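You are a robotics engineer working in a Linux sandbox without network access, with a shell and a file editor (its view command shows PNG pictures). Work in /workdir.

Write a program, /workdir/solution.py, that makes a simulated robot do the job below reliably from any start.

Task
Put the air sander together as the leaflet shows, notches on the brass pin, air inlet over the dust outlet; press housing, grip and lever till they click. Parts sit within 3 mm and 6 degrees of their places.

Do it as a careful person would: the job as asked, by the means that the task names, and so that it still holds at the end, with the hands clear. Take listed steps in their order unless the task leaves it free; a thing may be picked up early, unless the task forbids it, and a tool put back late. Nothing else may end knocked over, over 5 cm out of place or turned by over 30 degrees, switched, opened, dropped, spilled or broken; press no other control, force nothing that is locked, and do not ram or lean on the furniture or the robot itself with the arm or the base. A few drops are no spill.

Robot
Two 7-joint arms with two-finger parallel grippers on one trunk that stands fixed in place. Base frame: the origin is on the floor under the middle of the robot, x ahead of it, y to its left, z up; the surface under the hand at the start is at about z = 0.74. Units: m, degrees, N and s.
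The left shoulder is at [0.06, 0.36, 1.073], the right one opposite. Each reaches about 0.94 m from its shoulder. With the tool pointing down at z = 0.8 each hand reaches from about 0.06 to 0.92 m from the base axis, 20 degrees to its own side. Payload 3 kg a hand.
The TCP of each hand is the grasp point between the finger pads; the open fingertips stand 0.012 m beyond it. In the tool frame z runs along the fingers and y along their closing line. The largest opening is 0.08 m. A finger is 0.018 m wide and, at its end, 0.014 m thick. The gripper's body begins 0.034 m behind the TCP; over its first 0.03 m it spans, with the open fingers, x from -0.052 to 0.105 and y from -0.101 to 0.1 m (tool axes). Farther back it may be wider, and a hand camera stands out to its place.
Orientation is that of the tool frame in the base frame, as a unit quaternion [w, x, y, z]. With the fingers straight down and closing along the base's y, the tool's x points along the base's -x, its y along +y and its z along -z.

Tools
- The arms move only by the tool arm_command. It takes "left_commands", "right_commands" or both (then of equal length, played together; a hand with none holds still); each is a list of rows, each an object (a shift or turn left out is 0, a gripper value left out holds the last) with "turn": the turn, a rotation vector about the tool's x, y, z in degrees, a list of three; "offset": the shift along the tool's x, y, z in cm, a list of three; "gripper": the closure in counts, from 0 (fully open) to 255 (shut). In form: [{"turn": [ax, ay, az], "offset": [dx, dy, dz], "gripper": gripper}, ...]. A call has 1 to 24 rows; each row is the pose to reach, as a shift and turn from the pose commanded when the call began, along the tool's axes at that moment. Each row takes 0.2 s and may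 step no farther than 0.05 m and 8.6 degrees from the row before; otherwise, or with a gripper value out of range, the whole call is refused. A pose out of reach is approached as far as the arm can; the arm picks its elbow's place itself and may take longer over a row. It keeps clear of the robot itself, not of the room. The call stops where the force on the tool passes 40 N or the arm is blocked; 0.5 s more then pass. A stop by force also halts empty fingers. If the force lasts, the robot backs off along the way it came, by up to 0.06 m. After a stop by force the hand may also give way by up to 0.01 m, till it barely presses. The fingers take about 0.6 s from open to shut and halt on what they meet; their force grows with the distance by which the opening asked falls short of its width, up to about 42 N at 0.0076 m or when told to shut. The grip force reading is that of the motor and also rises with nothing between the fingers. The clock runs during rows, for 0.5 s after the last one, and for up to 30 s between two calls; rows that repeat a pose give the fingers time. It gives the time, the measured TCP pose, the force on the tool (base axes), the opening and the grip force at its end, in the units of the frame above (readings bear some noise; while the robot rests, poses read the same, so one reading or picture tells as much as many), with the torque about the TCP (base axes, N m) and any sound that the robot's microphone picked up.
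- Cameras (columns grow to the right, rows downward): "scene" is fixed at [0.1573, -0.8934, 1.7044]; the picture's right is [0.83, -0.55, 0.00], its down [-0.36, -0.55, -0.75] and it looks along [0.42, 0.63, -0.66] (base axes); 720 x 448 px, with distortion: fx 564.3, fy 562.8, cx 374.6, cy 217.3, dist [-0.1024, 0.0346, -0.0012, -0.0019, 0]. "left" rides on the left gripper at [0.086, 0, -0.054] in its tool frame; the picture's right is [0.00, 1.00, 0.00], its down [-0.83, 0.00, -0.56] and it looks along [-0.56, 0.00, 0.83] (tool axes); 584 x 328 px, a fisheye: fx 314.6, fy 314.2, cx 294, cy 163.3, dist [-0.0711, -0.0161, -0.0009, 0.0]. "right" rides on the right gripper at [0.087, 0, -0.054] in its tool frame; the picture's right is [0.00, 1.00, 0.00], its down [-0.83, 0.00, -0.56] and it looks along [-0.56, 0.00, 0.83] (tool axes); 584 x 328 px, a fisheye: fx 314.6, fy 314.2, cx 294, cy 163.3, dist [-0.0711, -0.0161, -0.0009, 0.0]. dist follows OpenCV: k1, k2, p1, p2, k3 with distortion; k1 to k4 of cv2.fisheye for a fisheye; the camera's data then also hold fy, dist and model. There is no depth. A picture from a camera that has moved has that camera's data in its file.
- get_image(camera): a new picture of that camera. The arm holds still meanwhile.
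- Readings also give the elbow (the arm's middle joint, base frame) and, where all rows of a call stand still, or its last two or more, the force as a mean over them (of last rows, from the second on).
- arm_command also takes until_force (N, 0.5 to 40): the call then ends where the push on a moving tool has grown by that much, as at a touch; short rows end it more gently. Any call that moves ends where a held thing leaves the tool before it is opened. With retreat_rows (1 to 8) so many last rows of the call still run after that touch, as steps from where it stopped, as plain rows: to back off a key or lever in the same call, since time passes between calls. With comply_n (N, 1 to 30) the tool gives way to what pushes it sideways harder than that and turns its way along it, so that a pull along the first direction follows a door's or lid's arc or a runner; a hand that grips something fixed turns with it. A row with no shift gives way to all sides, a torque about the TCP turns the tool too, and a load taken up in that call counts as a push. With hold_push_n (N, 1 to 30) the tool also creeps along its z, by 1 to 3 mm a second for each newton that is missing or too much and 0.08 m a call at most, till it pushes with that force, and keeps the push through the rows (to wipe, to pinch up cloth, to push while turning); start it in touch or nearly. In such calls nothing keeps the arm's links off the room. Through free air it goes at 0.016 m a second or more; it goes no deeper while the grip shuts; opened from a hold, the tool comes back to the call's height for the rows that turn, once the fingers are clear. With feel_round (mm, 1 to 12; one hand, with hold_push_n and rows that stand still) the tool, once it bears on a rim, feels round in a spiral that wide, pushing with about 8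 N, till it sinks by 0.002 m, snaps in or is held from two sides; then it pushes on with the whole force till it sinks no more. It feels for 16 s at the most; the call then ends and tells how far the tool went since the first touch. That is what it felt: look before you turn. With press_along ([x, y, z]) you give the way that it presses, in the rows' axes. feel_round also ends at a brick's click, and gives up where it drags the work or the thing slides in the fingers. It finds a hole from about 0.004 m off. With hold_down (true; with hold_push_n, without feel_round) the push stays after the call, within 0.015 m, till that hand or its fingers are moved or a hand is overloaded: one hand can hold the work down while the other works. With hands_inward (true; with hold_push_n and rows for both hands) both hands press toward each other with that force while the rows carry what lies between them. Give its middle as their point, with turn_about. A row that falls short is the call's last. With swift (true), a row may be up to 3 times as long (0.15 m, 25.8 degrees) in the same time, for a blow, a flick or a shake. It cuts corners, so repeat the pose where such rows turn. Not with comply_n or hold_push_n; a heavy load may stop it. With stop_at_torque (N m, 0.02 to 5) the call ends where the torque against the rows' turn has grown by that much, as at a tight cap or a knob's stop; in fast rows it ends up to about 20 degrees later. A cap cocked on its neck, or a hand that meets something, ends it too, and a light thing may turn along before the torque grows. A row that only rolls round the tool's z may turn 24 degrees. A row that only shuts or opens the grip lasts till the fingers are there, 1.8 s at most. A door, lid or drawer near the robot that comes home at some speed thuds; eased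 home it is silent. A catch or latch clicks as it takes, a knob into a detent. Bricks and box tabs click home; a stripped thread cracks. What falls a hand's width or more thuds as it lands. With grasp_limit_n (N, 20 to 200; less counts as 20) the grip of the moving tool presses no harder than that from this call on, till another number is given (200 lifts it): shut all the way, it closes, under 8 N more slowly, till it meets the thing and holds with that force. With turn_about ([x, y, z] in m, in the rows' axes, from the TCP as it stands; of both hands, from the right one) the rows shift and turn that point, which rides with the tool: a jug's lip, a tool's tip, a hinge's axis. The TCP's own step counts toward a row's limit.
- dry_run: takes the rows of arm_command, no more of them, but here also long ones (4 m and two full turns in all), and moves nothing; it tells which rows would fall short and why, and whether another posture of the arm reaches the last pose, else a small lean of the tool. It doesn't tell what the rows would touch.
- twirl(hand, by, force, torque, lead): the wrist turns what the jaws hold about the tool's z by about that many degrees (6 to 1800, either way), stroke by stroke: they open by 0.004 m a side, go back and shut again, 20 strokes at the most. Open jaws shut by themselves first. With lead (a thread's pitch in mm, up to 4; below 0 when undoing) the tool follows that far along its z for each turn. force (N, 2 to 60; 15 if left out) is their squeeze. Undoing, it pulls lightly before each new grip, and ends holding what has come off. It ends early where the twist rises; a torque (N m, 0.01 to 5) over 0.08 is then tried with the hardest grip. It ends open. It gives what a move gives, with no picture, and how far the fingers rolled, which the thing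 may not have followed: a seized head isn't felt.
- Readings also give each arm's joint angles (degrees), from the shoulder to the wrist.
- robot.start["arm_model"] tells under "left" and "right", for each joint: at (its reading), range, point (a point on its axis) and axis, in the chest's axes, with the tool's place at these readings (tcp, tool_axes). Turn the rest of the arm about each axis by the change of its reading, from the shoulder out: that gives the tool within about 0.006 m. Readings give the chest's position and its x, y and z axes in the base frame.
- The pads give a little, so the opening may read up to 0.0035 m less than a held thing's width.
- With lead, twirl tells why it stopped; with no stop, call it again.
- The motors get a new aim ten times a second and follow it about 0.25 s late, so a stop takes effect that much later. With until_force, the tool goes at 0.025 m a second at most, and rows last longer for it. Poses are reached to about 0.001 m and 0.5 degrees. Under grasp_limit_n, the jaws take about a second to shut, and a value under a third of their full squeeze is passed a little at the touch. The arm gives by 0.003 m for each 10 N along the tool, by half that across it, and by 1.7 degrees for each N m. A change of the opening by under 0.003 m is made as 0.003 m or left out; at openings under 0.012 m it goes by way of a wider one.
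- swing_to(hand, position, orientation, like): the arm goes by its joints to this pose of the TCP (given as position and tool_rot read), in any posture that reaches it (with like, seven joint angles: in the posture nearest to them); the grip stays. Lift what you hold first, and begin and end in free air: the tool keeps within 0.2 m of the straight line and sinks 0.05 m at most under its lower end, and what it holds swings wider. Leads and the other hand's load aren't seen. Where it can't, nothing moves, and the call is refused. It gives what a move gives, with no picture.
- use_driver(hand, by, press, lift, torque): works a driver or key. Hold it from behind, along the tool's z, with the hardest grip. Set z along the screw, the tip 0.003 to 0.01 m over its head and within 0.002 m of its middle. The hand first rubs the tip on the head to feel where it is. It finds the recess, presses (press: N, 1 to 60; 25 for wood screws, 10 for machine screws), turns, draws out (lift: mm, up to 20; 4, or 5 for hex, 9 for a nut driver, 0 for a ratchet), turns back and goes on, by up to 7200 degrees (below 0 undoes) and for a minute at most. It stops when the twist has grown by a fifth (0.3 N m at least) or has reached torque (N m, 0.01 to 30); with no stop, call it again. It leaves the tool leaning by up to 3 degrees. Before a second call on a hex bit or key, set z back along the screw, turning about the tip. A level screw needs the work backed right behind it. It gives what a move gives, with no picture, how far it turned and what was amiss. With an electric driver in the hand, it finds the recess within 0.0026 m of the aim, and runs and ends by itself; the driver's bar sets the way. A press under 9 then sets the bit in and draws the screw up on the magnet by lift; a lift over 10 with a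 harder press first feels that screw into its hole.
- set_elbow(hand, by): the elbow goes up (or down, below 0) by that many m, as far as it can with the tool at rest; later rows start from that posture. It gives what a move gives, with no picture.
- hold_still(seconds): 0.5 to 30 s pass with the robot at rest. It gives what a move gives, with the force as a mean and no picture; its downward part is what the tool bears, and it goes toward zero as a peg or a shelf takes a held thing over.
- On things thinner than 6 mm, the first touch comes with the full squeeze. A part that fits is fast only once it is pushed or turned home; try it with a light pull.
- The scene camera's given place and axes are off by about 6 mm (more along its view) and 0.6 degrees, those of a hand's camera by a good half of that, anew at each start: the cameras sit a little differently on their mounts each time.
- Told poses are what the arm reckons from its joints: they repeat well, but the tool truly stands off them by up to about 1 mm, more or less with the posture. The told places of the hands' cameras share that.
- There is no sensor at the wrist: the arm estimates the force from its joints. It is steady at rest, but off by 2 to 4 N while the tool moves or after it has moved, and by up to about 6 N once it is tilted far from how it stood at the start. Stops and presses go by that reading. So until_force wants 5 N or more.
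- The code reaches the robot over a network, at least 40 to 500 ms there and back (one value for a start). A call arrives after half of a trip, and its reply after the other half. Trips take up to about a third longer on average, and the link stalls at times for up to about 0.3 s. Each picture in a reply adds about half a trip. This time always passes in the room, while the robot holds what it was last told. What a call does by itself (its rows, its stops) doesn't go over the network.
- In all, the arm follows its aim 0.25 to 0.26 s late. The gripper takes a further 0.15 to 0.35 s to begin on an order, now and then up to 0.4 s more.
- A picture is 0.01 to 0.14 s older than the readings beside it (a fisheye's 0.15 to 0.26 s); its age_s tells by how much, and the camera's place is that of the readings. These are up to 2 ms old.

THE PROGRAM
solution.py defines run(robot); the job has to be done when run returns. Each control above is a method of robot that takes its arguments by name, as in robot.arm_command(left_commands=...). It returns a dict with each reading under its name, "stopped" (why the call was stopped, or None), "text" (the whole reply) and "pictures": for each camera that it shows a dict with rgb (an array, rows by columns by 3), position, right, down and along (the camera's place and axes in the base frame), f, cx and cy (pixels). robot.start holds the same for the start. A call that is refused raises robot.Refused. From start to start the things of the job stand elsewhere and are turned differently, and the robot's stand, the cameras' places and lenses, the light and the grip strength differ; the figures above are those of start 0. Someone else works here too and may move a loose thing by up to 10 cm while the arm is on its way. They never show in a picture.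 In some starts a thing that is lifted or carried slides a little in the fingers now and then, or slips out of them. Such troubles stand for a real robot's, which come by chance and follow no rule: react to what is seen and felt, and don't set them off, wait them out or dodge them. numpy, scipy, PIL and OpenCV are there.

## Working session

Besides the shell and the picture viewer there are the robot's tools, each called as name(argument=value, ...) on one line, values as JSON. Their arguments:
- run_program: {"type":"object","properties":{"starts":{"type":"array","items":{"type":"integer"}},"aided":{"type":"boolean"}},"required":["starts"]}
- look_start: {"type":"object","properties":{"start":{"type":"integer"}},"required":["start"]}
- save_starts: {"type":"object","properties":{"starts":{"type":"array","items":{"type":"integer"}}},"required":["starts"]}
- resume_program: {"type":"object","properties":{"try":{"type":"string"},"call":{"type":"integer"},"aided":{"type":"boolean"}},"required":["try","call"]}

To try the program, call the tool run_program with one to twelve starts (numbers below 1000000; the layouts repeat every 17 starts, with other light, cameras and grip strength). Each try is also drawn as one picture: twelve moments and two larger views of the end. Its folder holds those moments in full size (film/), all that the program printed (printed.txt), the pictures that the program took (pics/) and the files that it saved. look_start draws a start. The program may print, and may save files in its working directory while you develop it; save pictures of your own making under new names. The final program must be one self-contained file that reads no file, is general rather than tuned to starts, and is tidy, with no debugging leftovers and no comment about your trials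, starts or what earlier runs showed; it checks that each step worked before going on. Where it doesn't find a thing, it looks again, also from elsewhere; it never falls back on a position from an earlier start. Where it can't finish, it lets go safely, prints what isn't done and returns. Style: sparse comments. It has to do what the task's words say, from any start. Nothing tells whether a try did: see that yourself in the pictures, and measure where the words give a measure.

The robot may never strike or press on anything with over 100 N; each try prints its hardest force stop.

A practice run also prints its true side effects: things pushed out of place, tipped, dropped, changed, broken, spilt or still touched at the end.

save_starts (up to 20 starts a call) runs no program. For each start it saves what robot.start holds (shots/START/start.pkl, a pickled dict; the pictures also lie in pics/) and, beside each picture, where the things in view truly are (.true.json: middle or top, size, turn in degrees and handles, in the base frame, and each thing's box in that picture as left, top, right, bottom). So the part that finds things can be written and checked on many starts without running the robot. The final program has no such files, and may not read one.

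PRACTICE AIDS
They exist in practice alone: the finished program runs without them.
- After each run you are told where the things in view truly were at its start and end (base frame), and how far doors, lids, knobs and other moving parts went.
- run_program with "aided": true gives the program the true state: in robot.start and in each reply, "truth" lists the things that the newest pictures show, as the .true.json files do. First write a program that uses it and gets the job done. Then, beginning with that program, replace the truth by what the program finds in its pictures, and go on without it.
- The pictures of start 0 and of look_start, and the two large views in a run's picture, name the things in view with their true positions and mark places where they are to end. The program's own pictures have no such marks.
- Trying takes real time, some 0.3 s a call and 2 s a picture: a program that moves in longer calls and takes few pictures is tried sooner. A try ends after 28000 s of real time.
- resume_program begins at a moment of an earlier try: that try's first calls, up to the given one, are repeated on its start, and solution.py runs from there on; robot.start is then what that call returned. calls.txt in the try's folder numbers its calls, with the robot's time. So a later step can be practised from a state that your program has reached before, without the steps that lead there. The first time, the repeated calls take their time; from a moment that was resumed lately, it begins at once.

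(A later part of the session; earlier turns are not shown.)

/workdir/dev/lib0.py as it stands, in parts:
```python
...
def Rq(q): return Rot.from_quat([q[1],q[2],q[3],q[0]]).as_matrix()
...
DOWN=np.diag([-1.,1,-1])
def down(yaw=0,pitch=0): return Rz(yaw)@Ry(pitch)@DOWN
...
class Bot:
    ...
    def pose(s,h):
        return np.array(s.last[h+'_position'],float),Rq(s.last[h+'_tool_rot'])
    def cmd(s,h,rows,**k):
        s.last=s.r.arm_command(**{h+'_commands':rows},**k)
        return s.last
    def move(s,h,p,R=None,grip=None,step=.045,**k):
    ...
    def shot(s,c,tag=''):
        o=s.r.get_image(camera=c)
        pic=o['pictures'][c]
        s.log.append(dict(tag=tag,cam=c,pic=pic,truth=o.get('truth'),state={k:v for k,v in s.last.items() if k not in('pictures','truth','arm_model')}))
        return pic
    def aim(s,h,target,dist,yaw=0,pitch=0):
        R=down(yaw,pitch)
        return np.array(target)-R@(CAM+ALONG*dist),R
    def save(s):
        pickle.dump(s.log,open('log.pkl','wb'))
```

```bash
cd /workdir; ls runs/003_start0 runs/003_start0/pics; cat runs/003_start0/calls.txt | cut -c1-200; python3 -c "
import pickle,cv2,numpy as np
L=pickle.load(open('runs/003_start0/log.pkl','rb'))
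ims=[cv2.rotate(l['pic']['rgb'][...,::-1],cv2.ROTATE_180) for l in L[:7]]
cv2.imwrite('dev/a.png',np.vstack([np.hstack(ims[1:3]),np.hstack(ims[3:5]),np.hstack(ims[5:7])]))
"
```

```text
runs/003_start0:
calls.txt
film
film.png
log.pkl
pics
printed.txt
solution.py

runs/003_start0/pics:
000_left.json
000_left.png
000_right.json
000_right.png
000_scene.json
000_scene.png
003_right.json
003_right.png
006_right.json
006_right.png
008_right.json
008_right.png
010_right.json
010_right.png
013_right.json
013_right.png
015_right.json
015_right.png
017_right.json
017_right.png
018_scene.json
018_scene.png
1 1.7 s arm_command
2 4.0 s arm_command
3 4.2 s get_image
4 6.4 s arm_command
5 6.6 s get_image
6 8.4 s arm_command
7 8.7 s get_image
8 10.6 s arm_command
9 10.8 s get_image
10 13.3 s arm_command
11 13.5 s get_image
12 15.2 s arm_command
13 15.4 s get_image
14 17.1 s arm_command
15 17.4 s get_image
16 17.8 s get_image
```

View /workdir/dev/a.png

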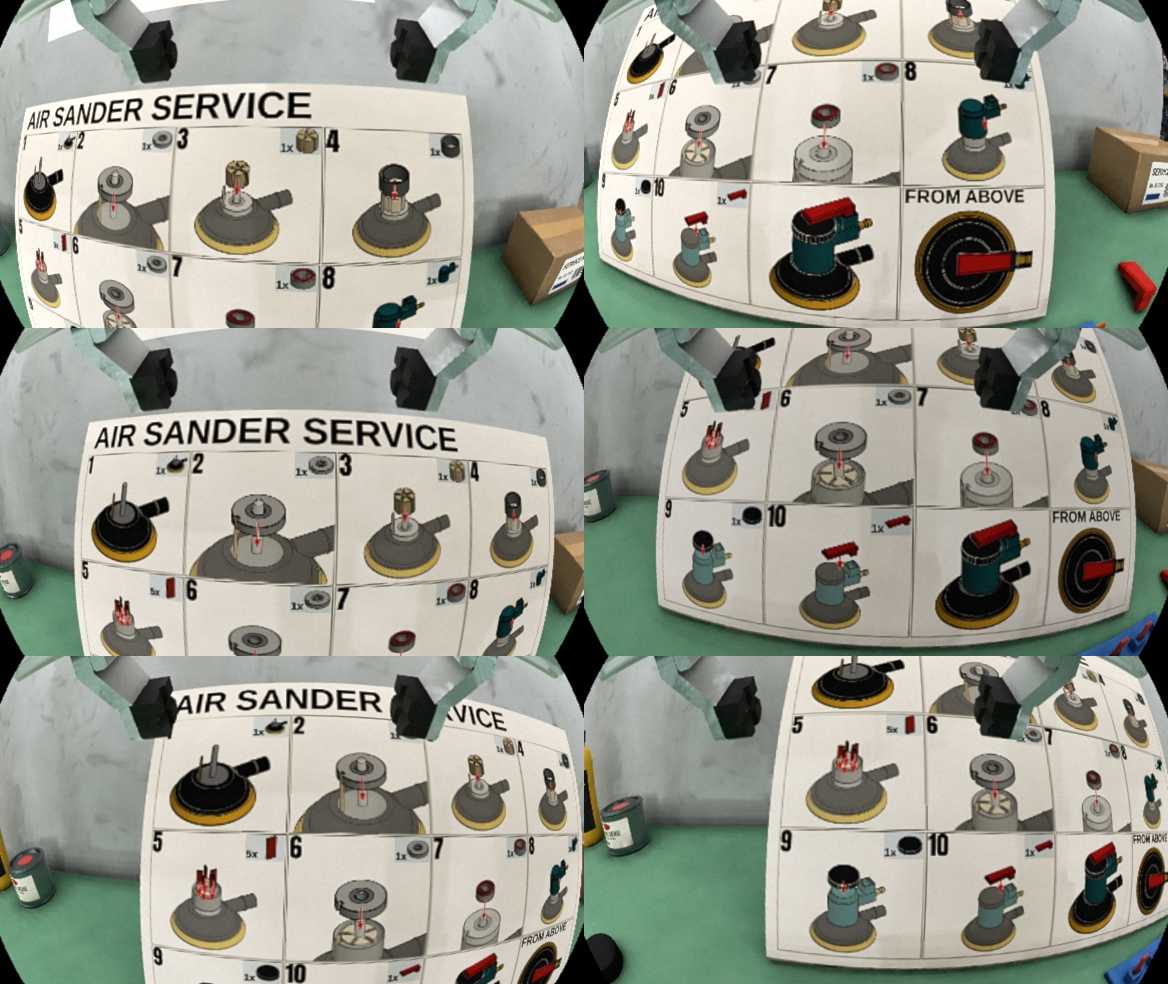

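```bash
cd /workdir; python3 -c "
import pickle,cv2,numpy as np
L=pickle.load(open('runs/003_start0/log.pkl','rb'))
ims=[cv2.rotate(l['pic']['rgb'][...,::-1],cv2.ROTATE_180) for l in L[:7]]
def c(i,x,y,w=140,h=130): return cv2.resize(ims[i][y:y+h,x:x+w],None,fx=2.8,fy=2.8,interpolation=cv2.INTER_CUBIC)
r1=np.hstack([c(5,150,55),c(3,190,122),c(1,175,125),c(1,325,125)])
r2=np.hstack([c(6,195,55),c(4,185,55),c(2,175,60),c(2,315,58)])
r3=np.hstack([c(6,185,170),c(4,180,175),c(2,170,185),c(2,315,185)])
cv2.imwrite('dev/a.png',np.vstack([r1,r2,r3]))
"
```

```text
(no output)
```

View /workdir/dev/a.png

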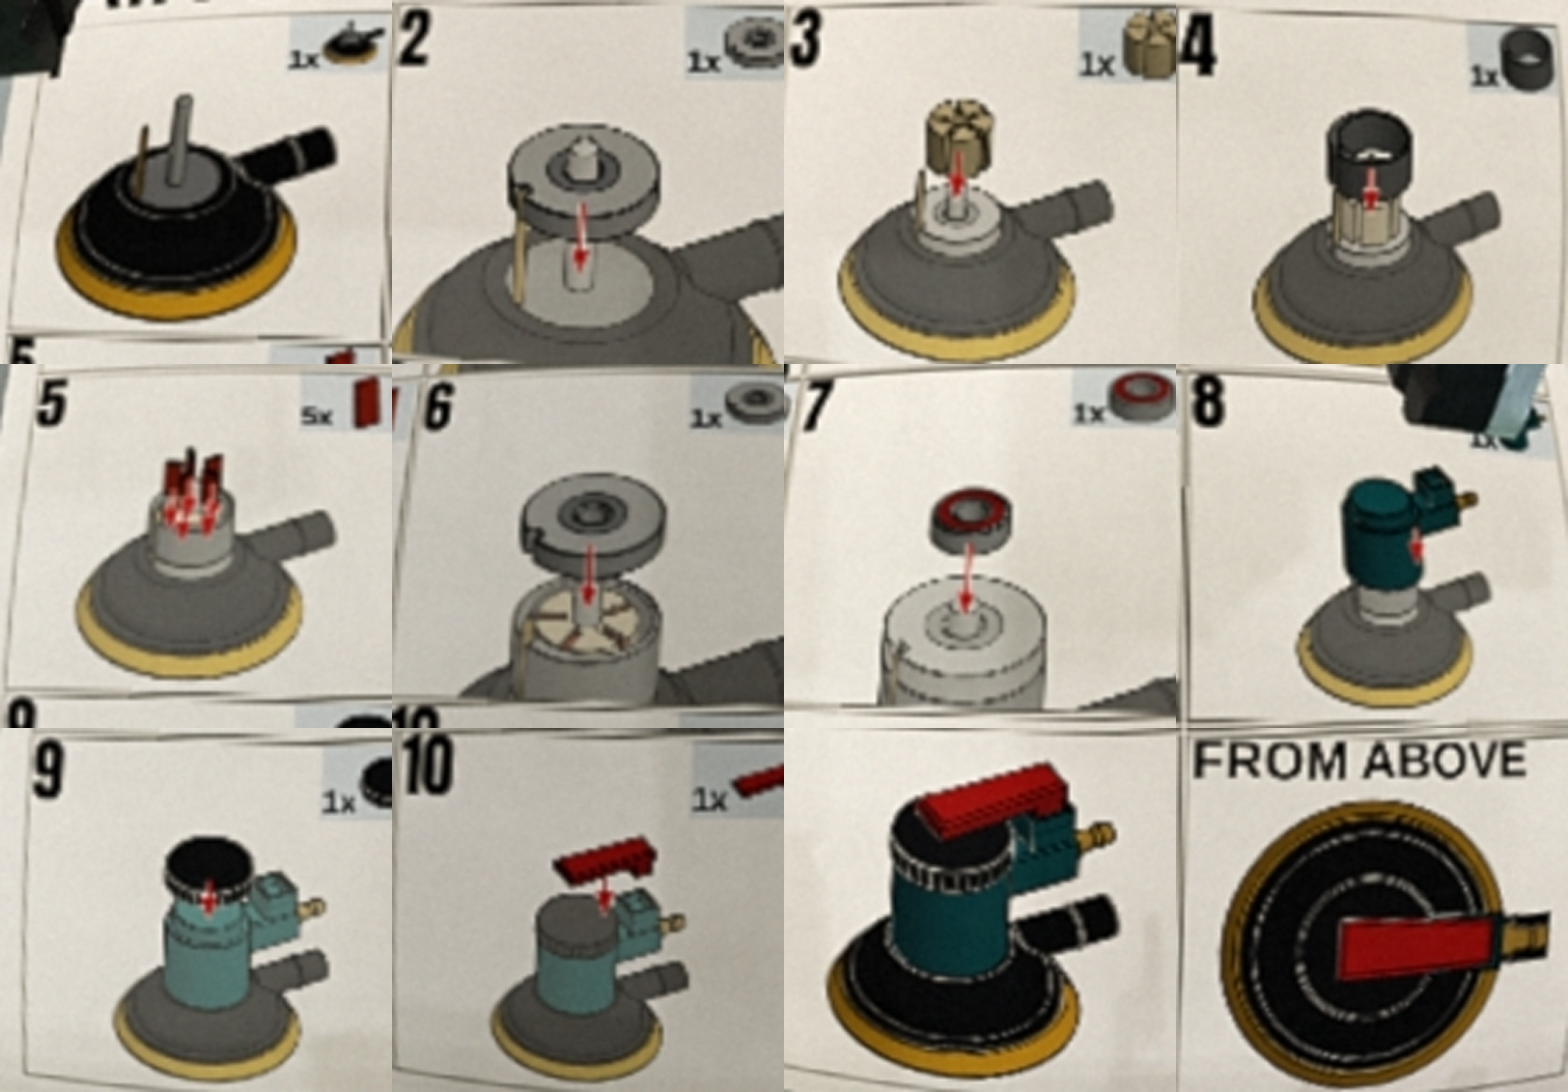

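```bash
cd /workdir; cat > dev/ex2.py <<'E'
def run(robot):
    b=Bot(robot)
    T={}
    for t in robot.start['truth']['things'] if isinstance(robot.start['truth'],dict) else robot.start['truth']:
        T.setdefault(t['name'],[]).append(t)
    print(robot.start['truth'])
    def views(h,name,c,ds,vs):
        for yaw,pitch in vs:
            p,R=b.aim(h,c,ds,yaw,pitch)
            p0,_=b.pose(h)
            b.move(h,[p0[0],p0[1],max(p0[2],.93)])
            b.move(h,[p[0],p[1],max(p[2],.93)],R)
            o=b.move(h,p,R)
            b.cmd(h,[{}]*2)
            b.shot(h,name)
    b.move('right',[.5,-.45,1.05],down())
    V=[(0,34),(0,0),(-90,0),(90,0)]
    for n in ('end plate','motor cylinder','slotted rotor','ball bearing','palm grip'):
        t=T[n][0]
        views('left',n,t['centre'],.14,V)
    b.move('left',[.5,.45,1.05],down())
    t=T['sander base'][0]
    views('right','base',np.array(t['centre'])+[0,0,.01],.18,V)
    t=T['sander housing'][0]
    views('right','housing',np.array(t['centre'])+[0,0,.01],.17,V)
    for n in ('throttle lever','lever rest'):
        views('right',n,T[n][0]['centre'],.14,V)
    views('right','vane',T['rotor vane'][3]['centre'],.14,V)
    b.save()
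E
cat dev/lib0.py dev/ex2.py > solution.py
```

```text
(no output)
```

run_program(starts=[0], aided=true)

```text
start 0: the program ran to its end; ended at 281 s after 202 calls; force stops 0; side effects: none; picture: runs/004_start0/film.png
truly, at the start (base frame, m): sander base middle [0.656, -0.051, 0.788], turned -99.0 degrees; end plate middle [0.563, 0.099, 0.745], turned -100.0 degrees; end plate middle [0.541, 0.342, 0.745], turned 62.0 degrees; motor cylinder middle [0.654, 0.23, 0.753], turned -79.0 degrees; slotted rotor middle [0.746, 0.102, 0.753], turned -36.0 degrees; rotor vane middle [0.789, -0.114, 0.759], turned -89.0 degrees; rotor vane middle [0.79, -0.154, 0.759], turned -89.0 degrees; rotor vane middle [0.791, -0.194, 0.759], turned -89.0 degrees; rotor vane middle [0.792, -0.234, 0.759], turned -89.0 degrees; rotor vane middle [0.792, -0.274, 0.759], turned -89.0 degrees; ball bearing middle [0.737, 0.24, 0.744], turned 42.0 degrees; sander housing middle [0.502, -0.186, 0.774], turned 83.0 degrees; palm grip middle [0.802, 0.321, 0.749], turned 60.0 degrees; throttle lever middle [0.832, -0.37, 0.746], turned 162.0 degrees; lever rest middle [0.7, -0.285, 0.747], turned -90.0 degrees; vane stand middle [0.791, -0.194, 0.747], turned -89.0 degrees
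truly, at the end (base frame, m): sander base middle [0.656, -0.051, 0.788], turned -99.0 degrees; end plate middle [0.563, 0.099, 0.745], turned -100.0 degrees; end plate middle [0.541, 0.342, 0.745], turned 62.0 degrees; motor cylinder middle [0.654, 0.23, 0.753], turned -79.0 degrees; slotted rotor middle [0.746, 0.102, 0.753], turned -36.0 degrees; rotor vane middle [0.789, -0.114, 0.759], turned -89.0 degrees; rotor vane middle [0.79, -0.154, 0.759], turned -89.0 degrees; rotor vane middle [0.791, -0.194, 0.759], turned -89.0 degrees; rotor vane middle [0.792, -0.234, 0.759], turned -89.0 degrees; rotor vane middle [0.792, -0.274, 0.759], turned -89.0 degrees; ball bearing middle [0.737, 0.24, 0.744], turned 42.0 degrees; sander housing middle [0.502, -0.186, 0.774], turned 83.0 degrees; palm grip middle [0.802, 0.321, 0.749], turned 60.0 degrees; throttle lever middle [0.832, -0.37, 0.746], turned 162.0 degrees; vane stand middle [0.791, -0.194, 0.747], turned -89.0 degrees; lever rest middle [0.7, -0.285, 0.747], turned -90.0 degrees
[{'name': 'sander base', 'centre': [0.656, -0.051, 0.788], 'size': [0.148, 0.125, 0.097], 'yaw': -99.0, 'tilt': 0, 'foot_top_z': [0.74, 0.837]}, {'name': 'end plate', 'centre': [0.563, 0.099, 0.745], 'size': [0.048, 0.048, 0.01], 'yaw': -100.0, 'tilt': 0, 'foot_top_z': [0.74, 0.75]}, {'name': 'end plate', 'centre': [0.541, 0.342, 0.745], 'size': [0.048, 0.048, 0.01], 'yaw': 62.0, 'tilt': 0, 'foot_top_z': [0.74, 0.75]}, {'name': 'motor cylinder', 'centre': [0.654, 0.23, 0.753], 'size': [0.048, 0.048, 0.026], 'yaw': -79.0, 'tilt': 0, 'foot_top_z': [0.74, 0.766]}, {'name': 'slotted rotor', 'centre': [0.746, 0.102, 0.753], 'size': [0.034, 0.034, 0.026], 'yaw': -36.0, 'tilt': 0, 'foot_top_z': [0.74, 0.766]}, {'name': 'rotor vane', 'centre':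 [0.789, -0.114, 0.759], 'size': [0.01, 0.003, 0.025], 'yaw': -89.0, 'tilt': 0, 'foot_top_z': [0.746, 0.771]}, {'name': 'rotor vane', 'centre': [0.79, -0.154, 0.759], 'size': [0.01, 0.003, 0.025], 'yaw': -89.0, 'tilt': 0, 'foot_top_z': [0.746, 0.771]}, {'name': 'rotor vane', 'centre': [0.791, -0.194, 0.759], 'size': [0.01, 0.003, 0.025], 'yaw': -89.0, 'tilt': 0, 'foot_top_z': [0.746, 0.771]}, {'name': 'rotor vane', 'centre': [0.792, -0.234, 0.759], 'size': [0.01, 0.003, 0.025], 'yaw': -89.0, 'tilt': 0, 'foot_top_z': [0.746, 0.771]}, {'name': 'rotor vane', 'centre': [0.792, -0.274, 0.759], 'size': [0.01, 0.003, 0.025], 'yaw': -89.0, 'tilt': 0, 'foot_top_z': [0.746, 0.771]}, {'name': 'ball bearing', 'centre': [0.737, 0.24, 0.744], 'size': [0.024, 0.024, 0.009], 'yaw': 42.0, 'tilt': 0, 'foot_top_z': [0.74, 0.749]}, {'name': 'sander housing', 'centre': [0.502, -0.186, 0.774], 'size': [0.115, 0.058, 0.068], 'yaw': 83.0, 'tilt': 0, 'foot_top_z': [0.74, 0.808]}, {'name': 'palm grip', 'centre': [0.802, 0.321, 0.749], 'size': [0.059, 0.059, 0.018], 'yaw': 60.0, 'tilt': 0, 'foot_top_z': [0.74, 0.758]}, {'name': 'throttle lever', 'centre': [0.832, -0.37, 0.746], 'size': [0.07, 0.026, 0.023], 'yaw': 162.0, 'tilt': 14, 'foot_top_z': [0.726, 0.766]}, {'name': 'lever rest', 'centre': [0.7, -0.285, 0.747], 'size': [0.044, 0.06, 0.014], 'yaw': -90.0, 'tilt': 0, 'foot_top_z': [0.74, 0.754]}, {'name': 'vane stand', 'centre': [0.791, -0.194, 0.747], 'size': [0.203, 0.048, 0.015], 'yaw': -89.0, 'tilt': 0, 'foot_top_z': [0.74, 0.755]}]
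stopped stopped in row 6 (right hand): the arm was blocked; the commanded pose is now the measured one
```

```bash
cd /workdir; cat > dev/mont.py <<'E'
import pickle,cv2,numpy as np,sys
def load(run): return pickle.load(open(f'/workdir/runs/{run}/log.pkl','rb'))
def mont(L,cols=4,w=200,h=160,z=2,out='/workdir/dev/a.png',cx=294,cy=163,rot=True):
    T=[]
    for l in L:
        im=l['pic']['rgb'][...,::-1]
        im=im[max(0,cy-h//2):cy+h//2,cx-w//2:cx+w//2]
        if rot: im=cv2.rotate(im,cv2.ROTATE_180)
        im=cv2.resize(im,None,fx=z,fy=z,interpolation=cv2.INTER_CUBIC)
        cv2.putText(im,str(l['tag']),(4,14),0,.5,(0,255,255),1)
        T.append(im)
    while len(T)%cols: T.append(np.zeros_like(T[0]))
    cv2.imwrite(out,np.vstack([np.hstack(T[i:i+cols]) for i in range(0,len(T),cols)]))
E
cd dev; python3 -c "
from mont import *
L=load('004_start0')
mont(L[:12],w=150,h=140,z=2.6)
mont(L[12:20],w=170,h=160,z=2.3,out='b.png')
mont(L[20:28],w=320,h=300,z=1.5,cols=4,out='c.png')
mont(L[28:],w=260,h=200,z=1.6,out='d.png')
"
```

```text
(no output)
```

View /workdir/dev/a.png

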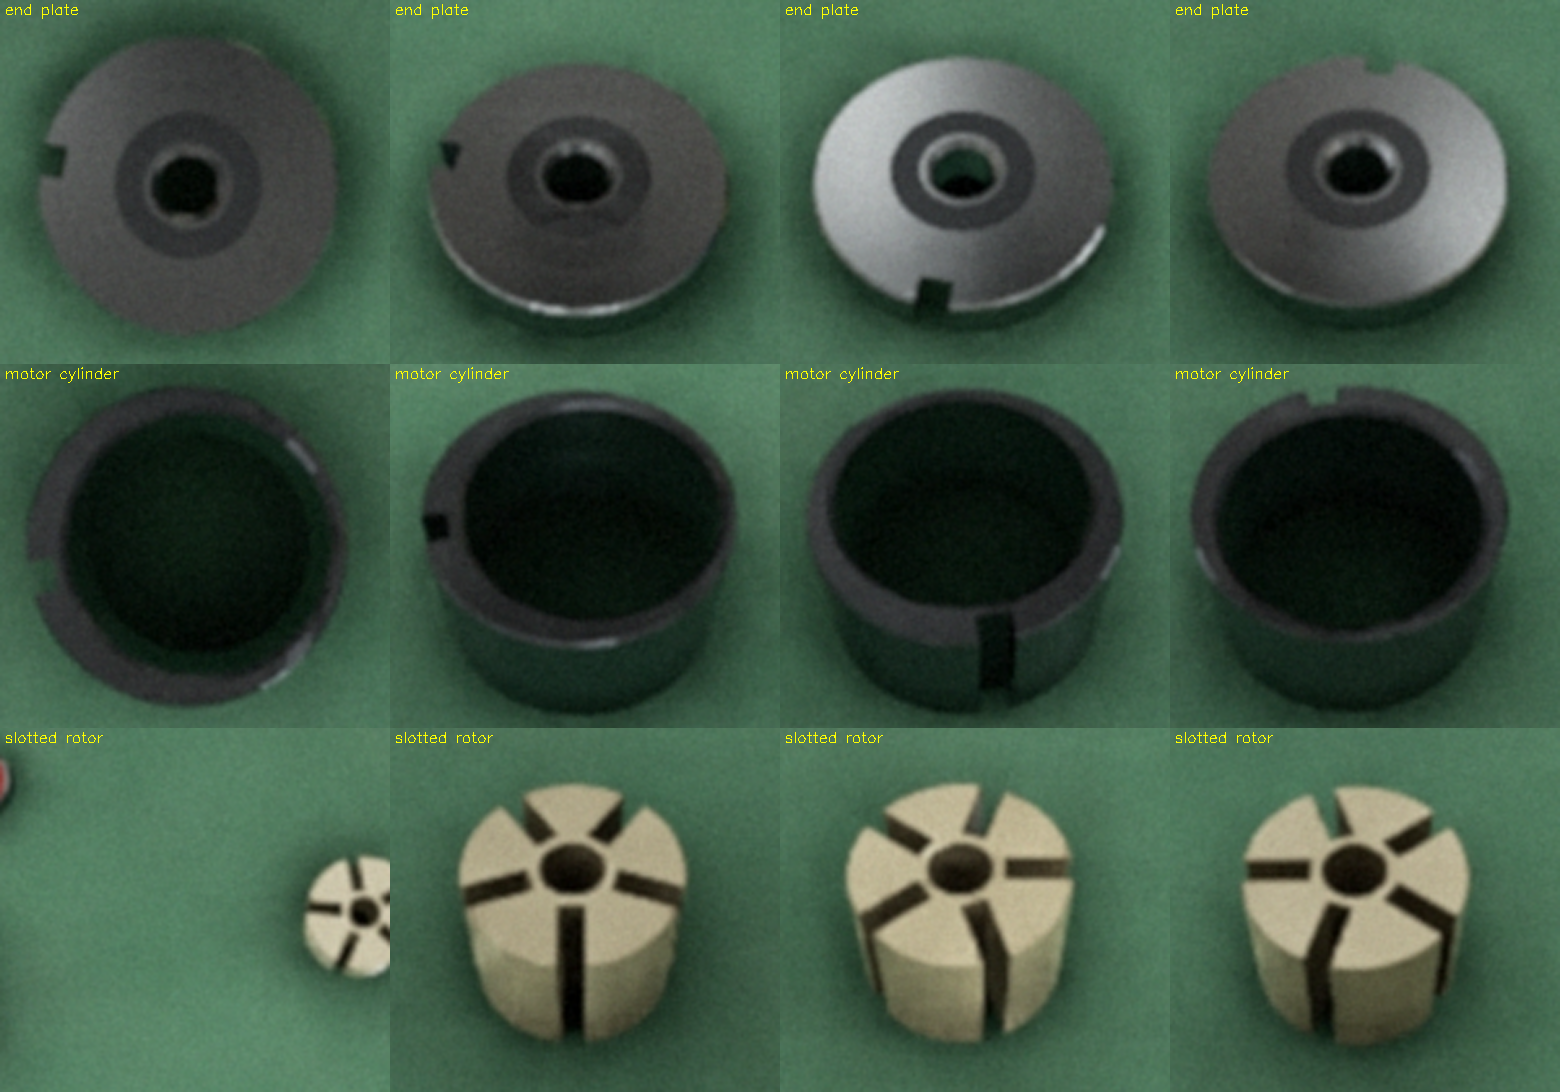

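View /workdir/dev/b.png

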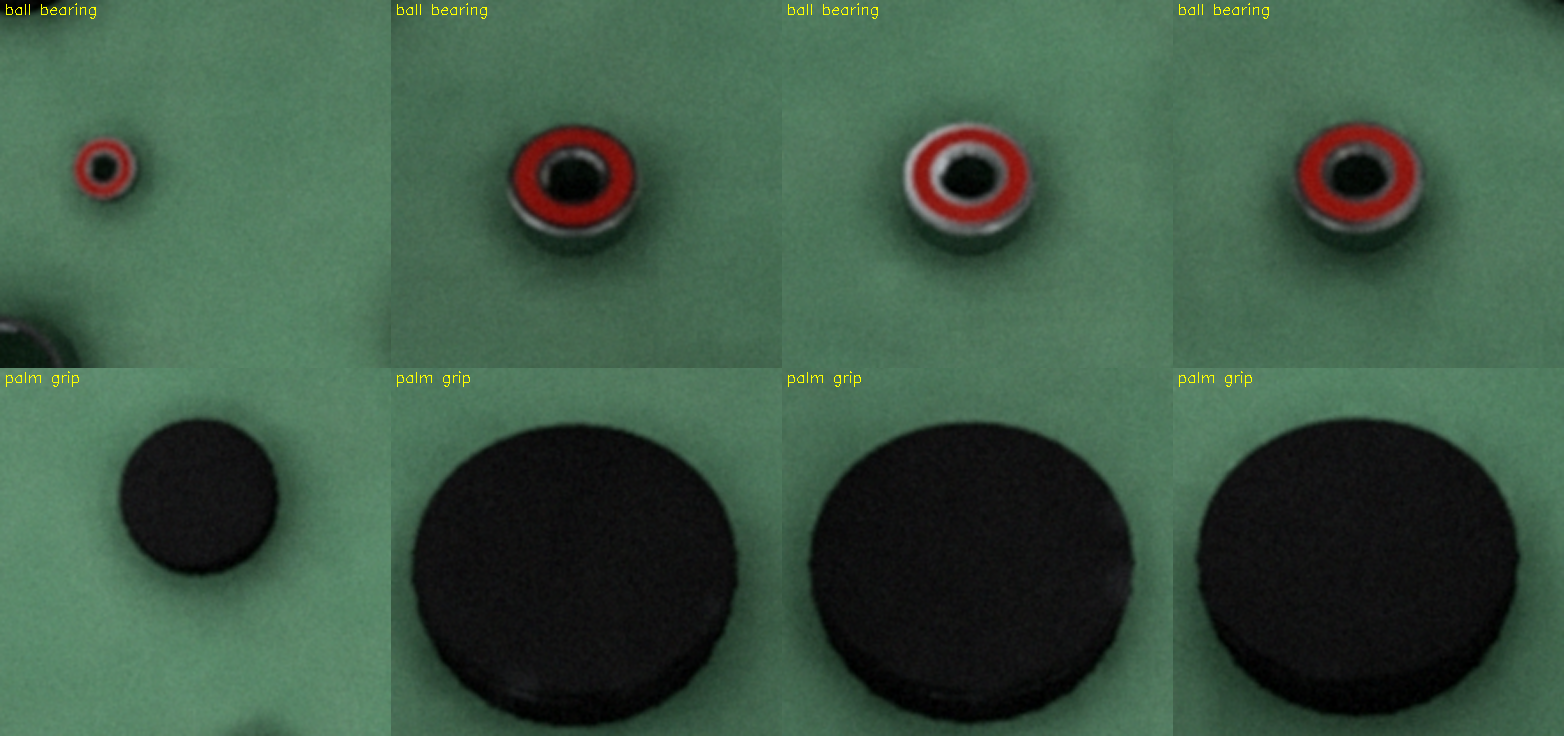

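View /workdir/dev/c.png

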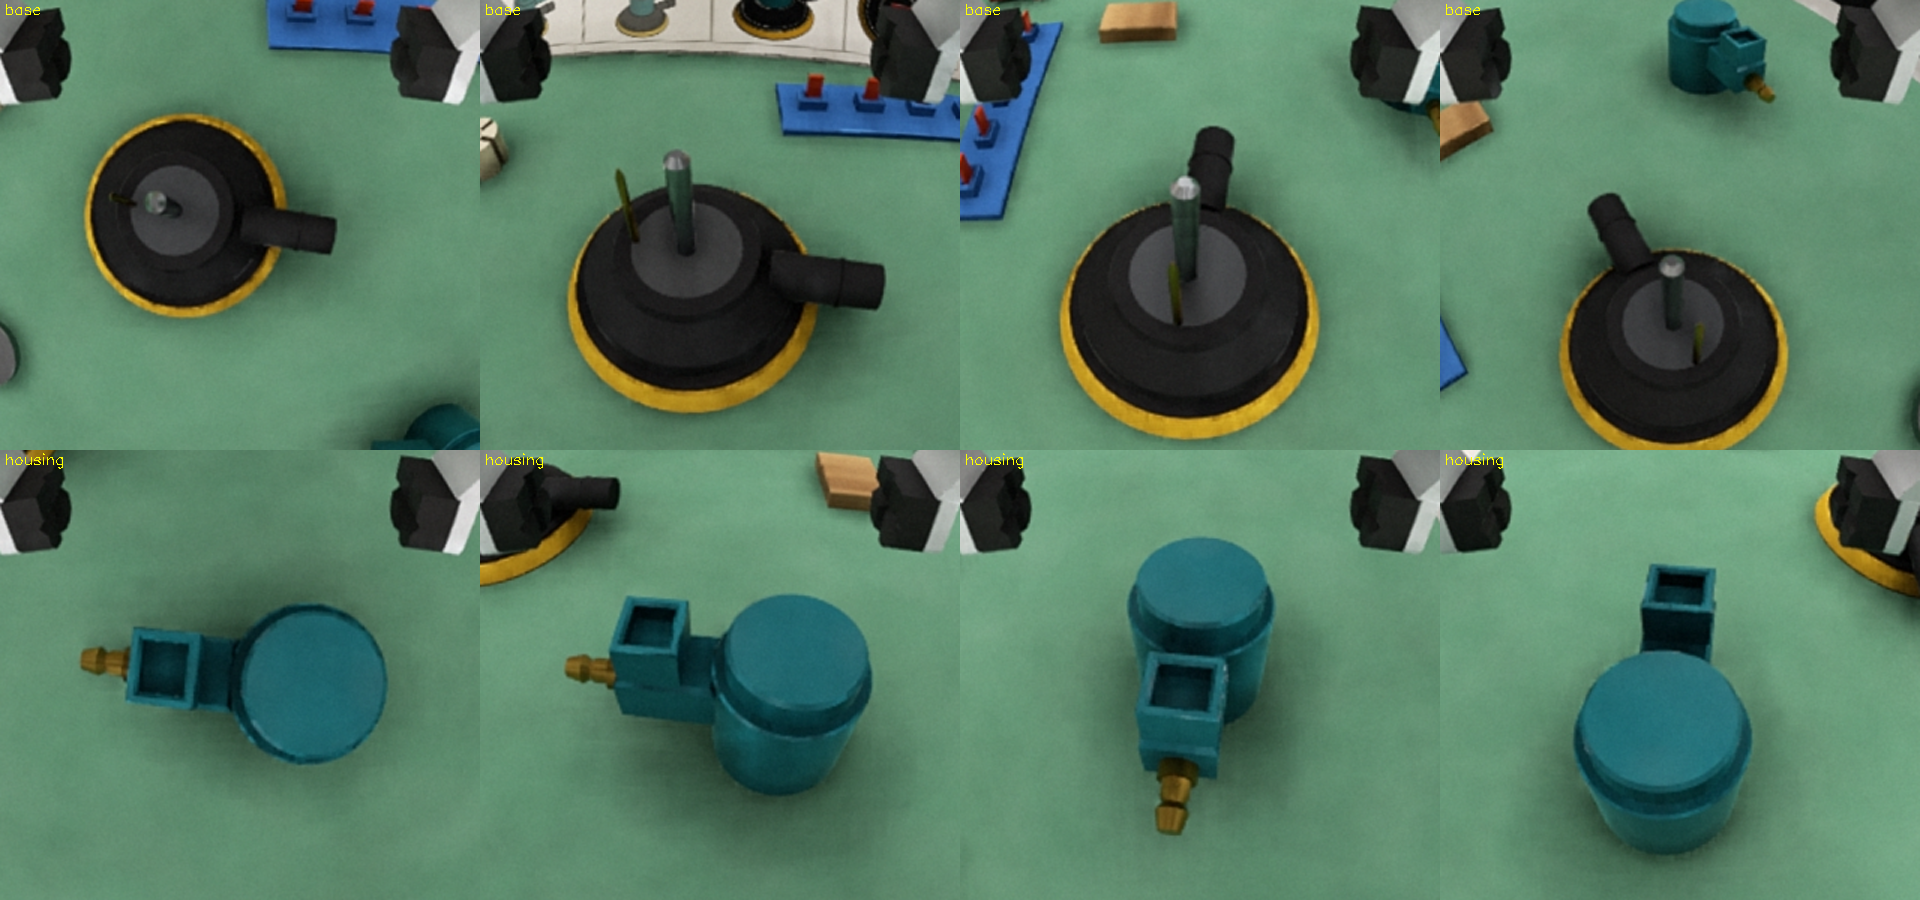

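View /workdir/dev/d.png

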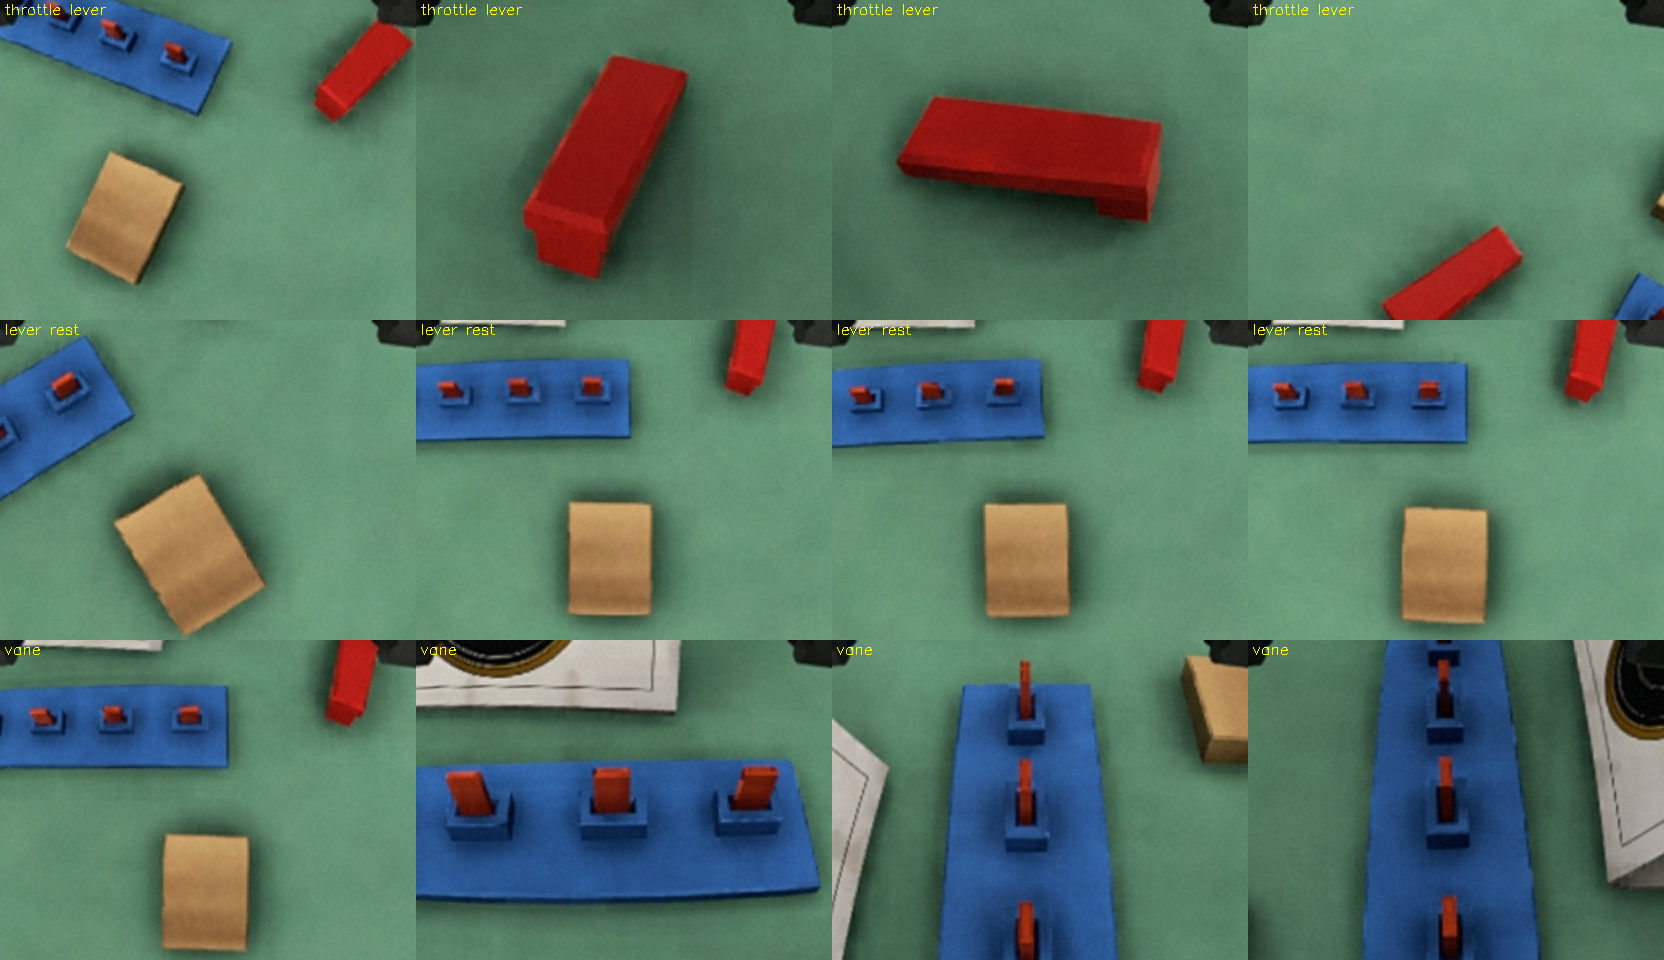

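```bash
cd /workdir/dev; python3 -c "
from mont import *
from lib0 import *
L=load('004_start0')
for l in L:
    h=l['cam'];s=l['state']
    R=Rq(s[h+'_tool_rot'])
    e=Rot.from_matrix(R@DOWN.T).as_euler('ZYX',degrees=True)
    print(l['tag'],h,s[h+'_position'],e.round(1),s[h+'_joint angles'],s.get(h+' joints allow a turn about the tool\'s z of'), [x for x in s['text'].split('\n') if 'short' in x or 'reach' in x or 'limit' in x])
print(L[32]['state']['text'])
"; cat ../runs/004_start0/calls.txt | tail -5
```

```text
end plate left [0.6041, 0.1001, 0.7919] [ 0.2 33.9 -0.1] [14.8, 50.9, 9.1, 82.3, 5.5, 78.8, 20.1] [260.0, -110.0] []
end plate left [0.5712, 0.1001, 0.8079] [-0.1  0.   0.1] [20.3, 29.3, 6.4, 121.5, -6.5, 29.6, 31.4] [270.0, -130.0] []
end plate left [0.5625, 0.0916, 0.8069] [-89.7   0.2   0.1] [12.1, 29.8, 15.1, 122.0, -15.6, 29.9, -50.7] [180.0, -220.0] []
end plate left [0.5626, 0.1069, 0.8073] [89.7  0.   0. ] [33.9, 28.1, -6.7, 123.8, 6.6, 28.4, 111.8] [360.0, -40.0] []
motor cylinder left [0.6946, 0.2306, 0.7996] [ 0.2 34.1  0.3] [10.4, 62.0, -1.0, 59.3, 6.1, 92.5, 8.2] [230.0, -120.0] []
motor cylinder left [0.6615, 0.2309, 0.8152] [-0.3  0.1  0.3] [14.4, 33.3, -2.2, 112.3, 1.6, 34.6, 11.0] [250.0, -140.0] []
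motor cylinder left [0.6537, 0.2225, 0.8147] [-89.8   0.1   0.1] [5.9, 32.8, 7.2, 113.7, -7.2, 33.9, -71.9] [170.0, -230.0] []
motor cylinder left [0.6546, 0.2375, 0.8145] [90.1 -0.2 -0.1] [24.4, 33.0, -12.6, 114.1, 11.9, 34.0, 93.9] [340.0, -50.0] []
slotted rotor left [0.7457, 0.1416, 0.9279] [28.  24.5  6.2] [13.5, 71.3, 2.1, 23.4, 10.0, 107.7, 42.4] [260.0, -80.0] []
slotted rotor left [0.7542, 0.1016, 0.815] [ 0.2  0.  -0.1] [16.2, 52.9, 5.7, 76.0, -5.7, 51.3, 23.4] [250.0, -110.0] []
slotted rotor left [0.7454, 0.0944, 0.815] [-89.8   0.   -0.2] [7.4, 53.7, 18.7, 77.4, -19.1, 52.1, -59.2] [160.0, -200.0] []
slotted rotor left [0.746, 0.1102, 0.8148] [90.2 -0.2  0.1] [25.8, 51.1, -7.5, 79.6, 7.4, 49.9, 106.4] [340.0, -20.0] []
ball bearing left [0.7643, 0.1975, 0.9207] [32.5 23.1  6.8] [8.4, 70.0, 5.0, 26.5, 6.0, 105.0, 42.6] [260.0, -80.0] []
ball bearing left [0.7452, 0.2394, 0.8059] [ 0.1 -0.3  0.1] [1.4, 46.2, 10.1, 90.9, -10.8, 43.6, 16.3] [250.0, -130.0] []
ball bearing left [0.7371, 0.2321, 0.8059] [-89.6   0.   -0.2] [-9.1, 47.8, 23.2, 91.8, -24.2, 45.5, -65.2] [160.0, -220.0] []
ball bearing left [0.7371, 0.248, 0.8064] [89.6 -0.  -0.2] [11.8, 44.1, -2.7, 93.8, 2.8, 41.9, 97.3] [340.0, -40.0] []
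palm grip left [0.7918, 0.2883, 0.9283] [42.9 18.5  7.3] [1.7, 69.8, 5.5, 25.9, 3.3, 102.4, 46.3] [260.0, -70.0] []
palm grip left [0.8104, 0.3212, 0.8107] [ 0.3  0.  -0.3] [-3.7, 56.0, 9.4, 71.4, -9.4, 53.3, 7.6] [230.0, -130.0] []
palm grip left [0.8019, 0.3134, 0.8109] [-90.   0.   0.] [-12.8, 56.7, 23.1, 74.0, -23.9, 53.9, -75.0] [140.0, -220.0] []
palm grip left [0.8019, 0.3283, 0.8109] [90.  -0.2 -0.1] [4.6, 53.6, -2.9, 75.2, 2.8, 51.1, 91.1] [320.0, -40.0] []
base right [0.6864, -0.0712, 0.9311] [ 0.  32.3  0. ] [19.2, 68.8, 5.7, 27.7, 7.3, 113.4, 23.9] [100.0, -240.0] []
base right [0.6412, -0.0513, 0.8938] [ 0.2 -0.3 -0. ] [32.9, 30.9, -5.4, 102.4, 3.6, 46.7, 25.6] [120.0, -260.0] []
base right [0.656, -0.037, 0.892] [-90.3   0.2  -0.2] [45.5, 36.0, -19.9, 96.4, 15.5, 50.4, 109.5] [30.0, -350.0] []
base right [0.6555, -0.042, 0.9299] [-1.269e+02  1.000e-01 -2.000e-01] [83.3, 85.0, -93.7, 91.1, 85.1, 93.7, 118.7] [0.0, -330.0] []
housing right [0.543, -0.1872, 0.8608] [-0.6 33.9 -0.6] [76.0, 71.6, -77.9, 102.4, 61.1, 106.2, -22.0] [140.0, -210.0] []
housing right [0.4926, -0.1856, 0.8699] [ 0.3  0.  -0.3] [108.3, 75.5, -87.2, 137.0, 81.7, 77.4, -27.7] [140.0, -180.0] []
housing right [0.5015, -0.177, 0.8704] [-89.6   0.3   0. ] [107.3, 82.7, -88.8, 134.9, 86.0, 84.1, 62.3] [50.0, -270.0] []
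housing right [0.5018, -0.1949, 0.8706] [89.8  0.2 -0.1] [105.5, 66.2, -84.8, 136.5, 76.5, 69.4, -117.3] [230.0, -130.0] []
throttle lever right [0.765, -0.3208, 0.9288] [27.9 24.6  6.1] [19.9, 78.4, -69.9, 27.2, 58.1, 115.2, -34.2] [150.0, -180.0] []
throttle lever right [0.8399, -0.3709, 0.8074] [-0.1  0.2  0.1] [26.5, 79.6, -59.8, 53.2, 62.6, 73.5, -19.7] [140.0, -190.0] []
throttle lever right [0.8327, -0.3788, 0.8077] [-90.1  -0.1   0.1] [29.6, 80.8, -64.7, 57.6, 67.9, 74.2, 67.2] [50.0, -280.0] []
throttle lever right [0.8322, -0.373, 0.9298] [-1.427e+02 -1.000e-01  2.000e-01] [33.2, 85.9, -93.4, 57.0, 88.3, 94.9, 118.7] [0.0, -320.0] []
lever rest right [0.7589, -0.3041, 0.886] [-35.3  27.5  -8.8] [16.0, 84.6, -79.8, 24.5, 83.2, 119.1, 26.3] [80.0, -250.0] []
lever rest right [0.7523, -0.2795, 0.9342] [-1.  23.9 -3.3] [8.2, 85.6, -153.1, 5.2, 152.2, 123.2, 5.8] [110.0, -210.0] []
lever rest right [0.7542, -0.2788, 0.9329] [-2.9 24.1 -3.7] [9.3, 86.3, -143.0, 7.2, 141.8, 123.8, 6.7] [110.0, -210.0] []
lever rest right [0.755, -0.2784, 0.9311] [ 0.2 23.5 -2.9] [9.5, 85.4, -131.5, 5.9, 129.9, 122.2, 3.8] [110.0, -210.0] []
vane right [0.7616, -0.2735, 0.9275] [ 0.1 24.6 -2.9] [17.8, 93.4, -134.9, 25.1, 129.4, 128.8, -2.7] [120.0, -210.0] []
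vane right [0.8, -0.2333, 0.8213] [-0.   0.2 -0.1] [49.8, 98.6, -95.3, 67.2, 99.9, 91.6, -16.9] [130.0, -190.0] []
vane right [0.7909, -0.2422, 0.8207] [-89.8   0.2  -0.2] [50.6, 84.1, -76.4, 71.3, 80.0, 79.3, 70.7] [40.0, -280.0] []
vane right [0.7921, -0.2262, 0.8216] [89.6  0.1  0.2] [48.1, 75.9, -64.8, 70.3, 67.1, 72.3, -105.1] [220.0, -140.0] []
clock: 238.6
left_position: [0.5008, 0.4528, 1.0493]
left_tool_rot: [0.001, 0.001, 1.0, -0.004]
left_force: [0.1, 1.1, 0.1]
left_mean force: [0.06, 1.04, 0.07]
left_ft_torque: [-0.12, -0.11, -0.14]
left_opening: 0.0799
left_finger_force: 0.0
left_joint angles: [-12.5, -15.2, 0.5, 138.7, 0.8, 56.5, -12.6]
left_elbow: [0.0571, 0.3589, 1.3998]
right_position: [0.7589, -0.3041, 0.886]
right_tool_rot: [-0.248, 0.276, 0.928, 0.001]
right_force: [0.8, 1.5, 0.3]
right_mean force: [0.76, 1.48, 0.26]
right_ft_torque: [-0.34, -0.12, 0.28]
right_opening: 0.0799
right_finger_force: 0.0
right_joint angles: [16.0, 84.6, -79.8, 24.5, 83.2, 119.1, 26.3]
right_elbow: [0.3862, -0.351, 1.0881]
right joints allow a turn about the tool's z of: [80.0, -250.0]
chest position: [0.0, -0.0001, 1.0731]
chest axes: [[1.0, 0.0, 0.0], [0.0, 1.0, 0.0], [0.0, 0.0, 1.0]]
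198 272.9 s arm_command
199 278.0 s arm_command
200 279.4 s arm_command
201 280.5 s arm_command
202 280.7 s get_image
```

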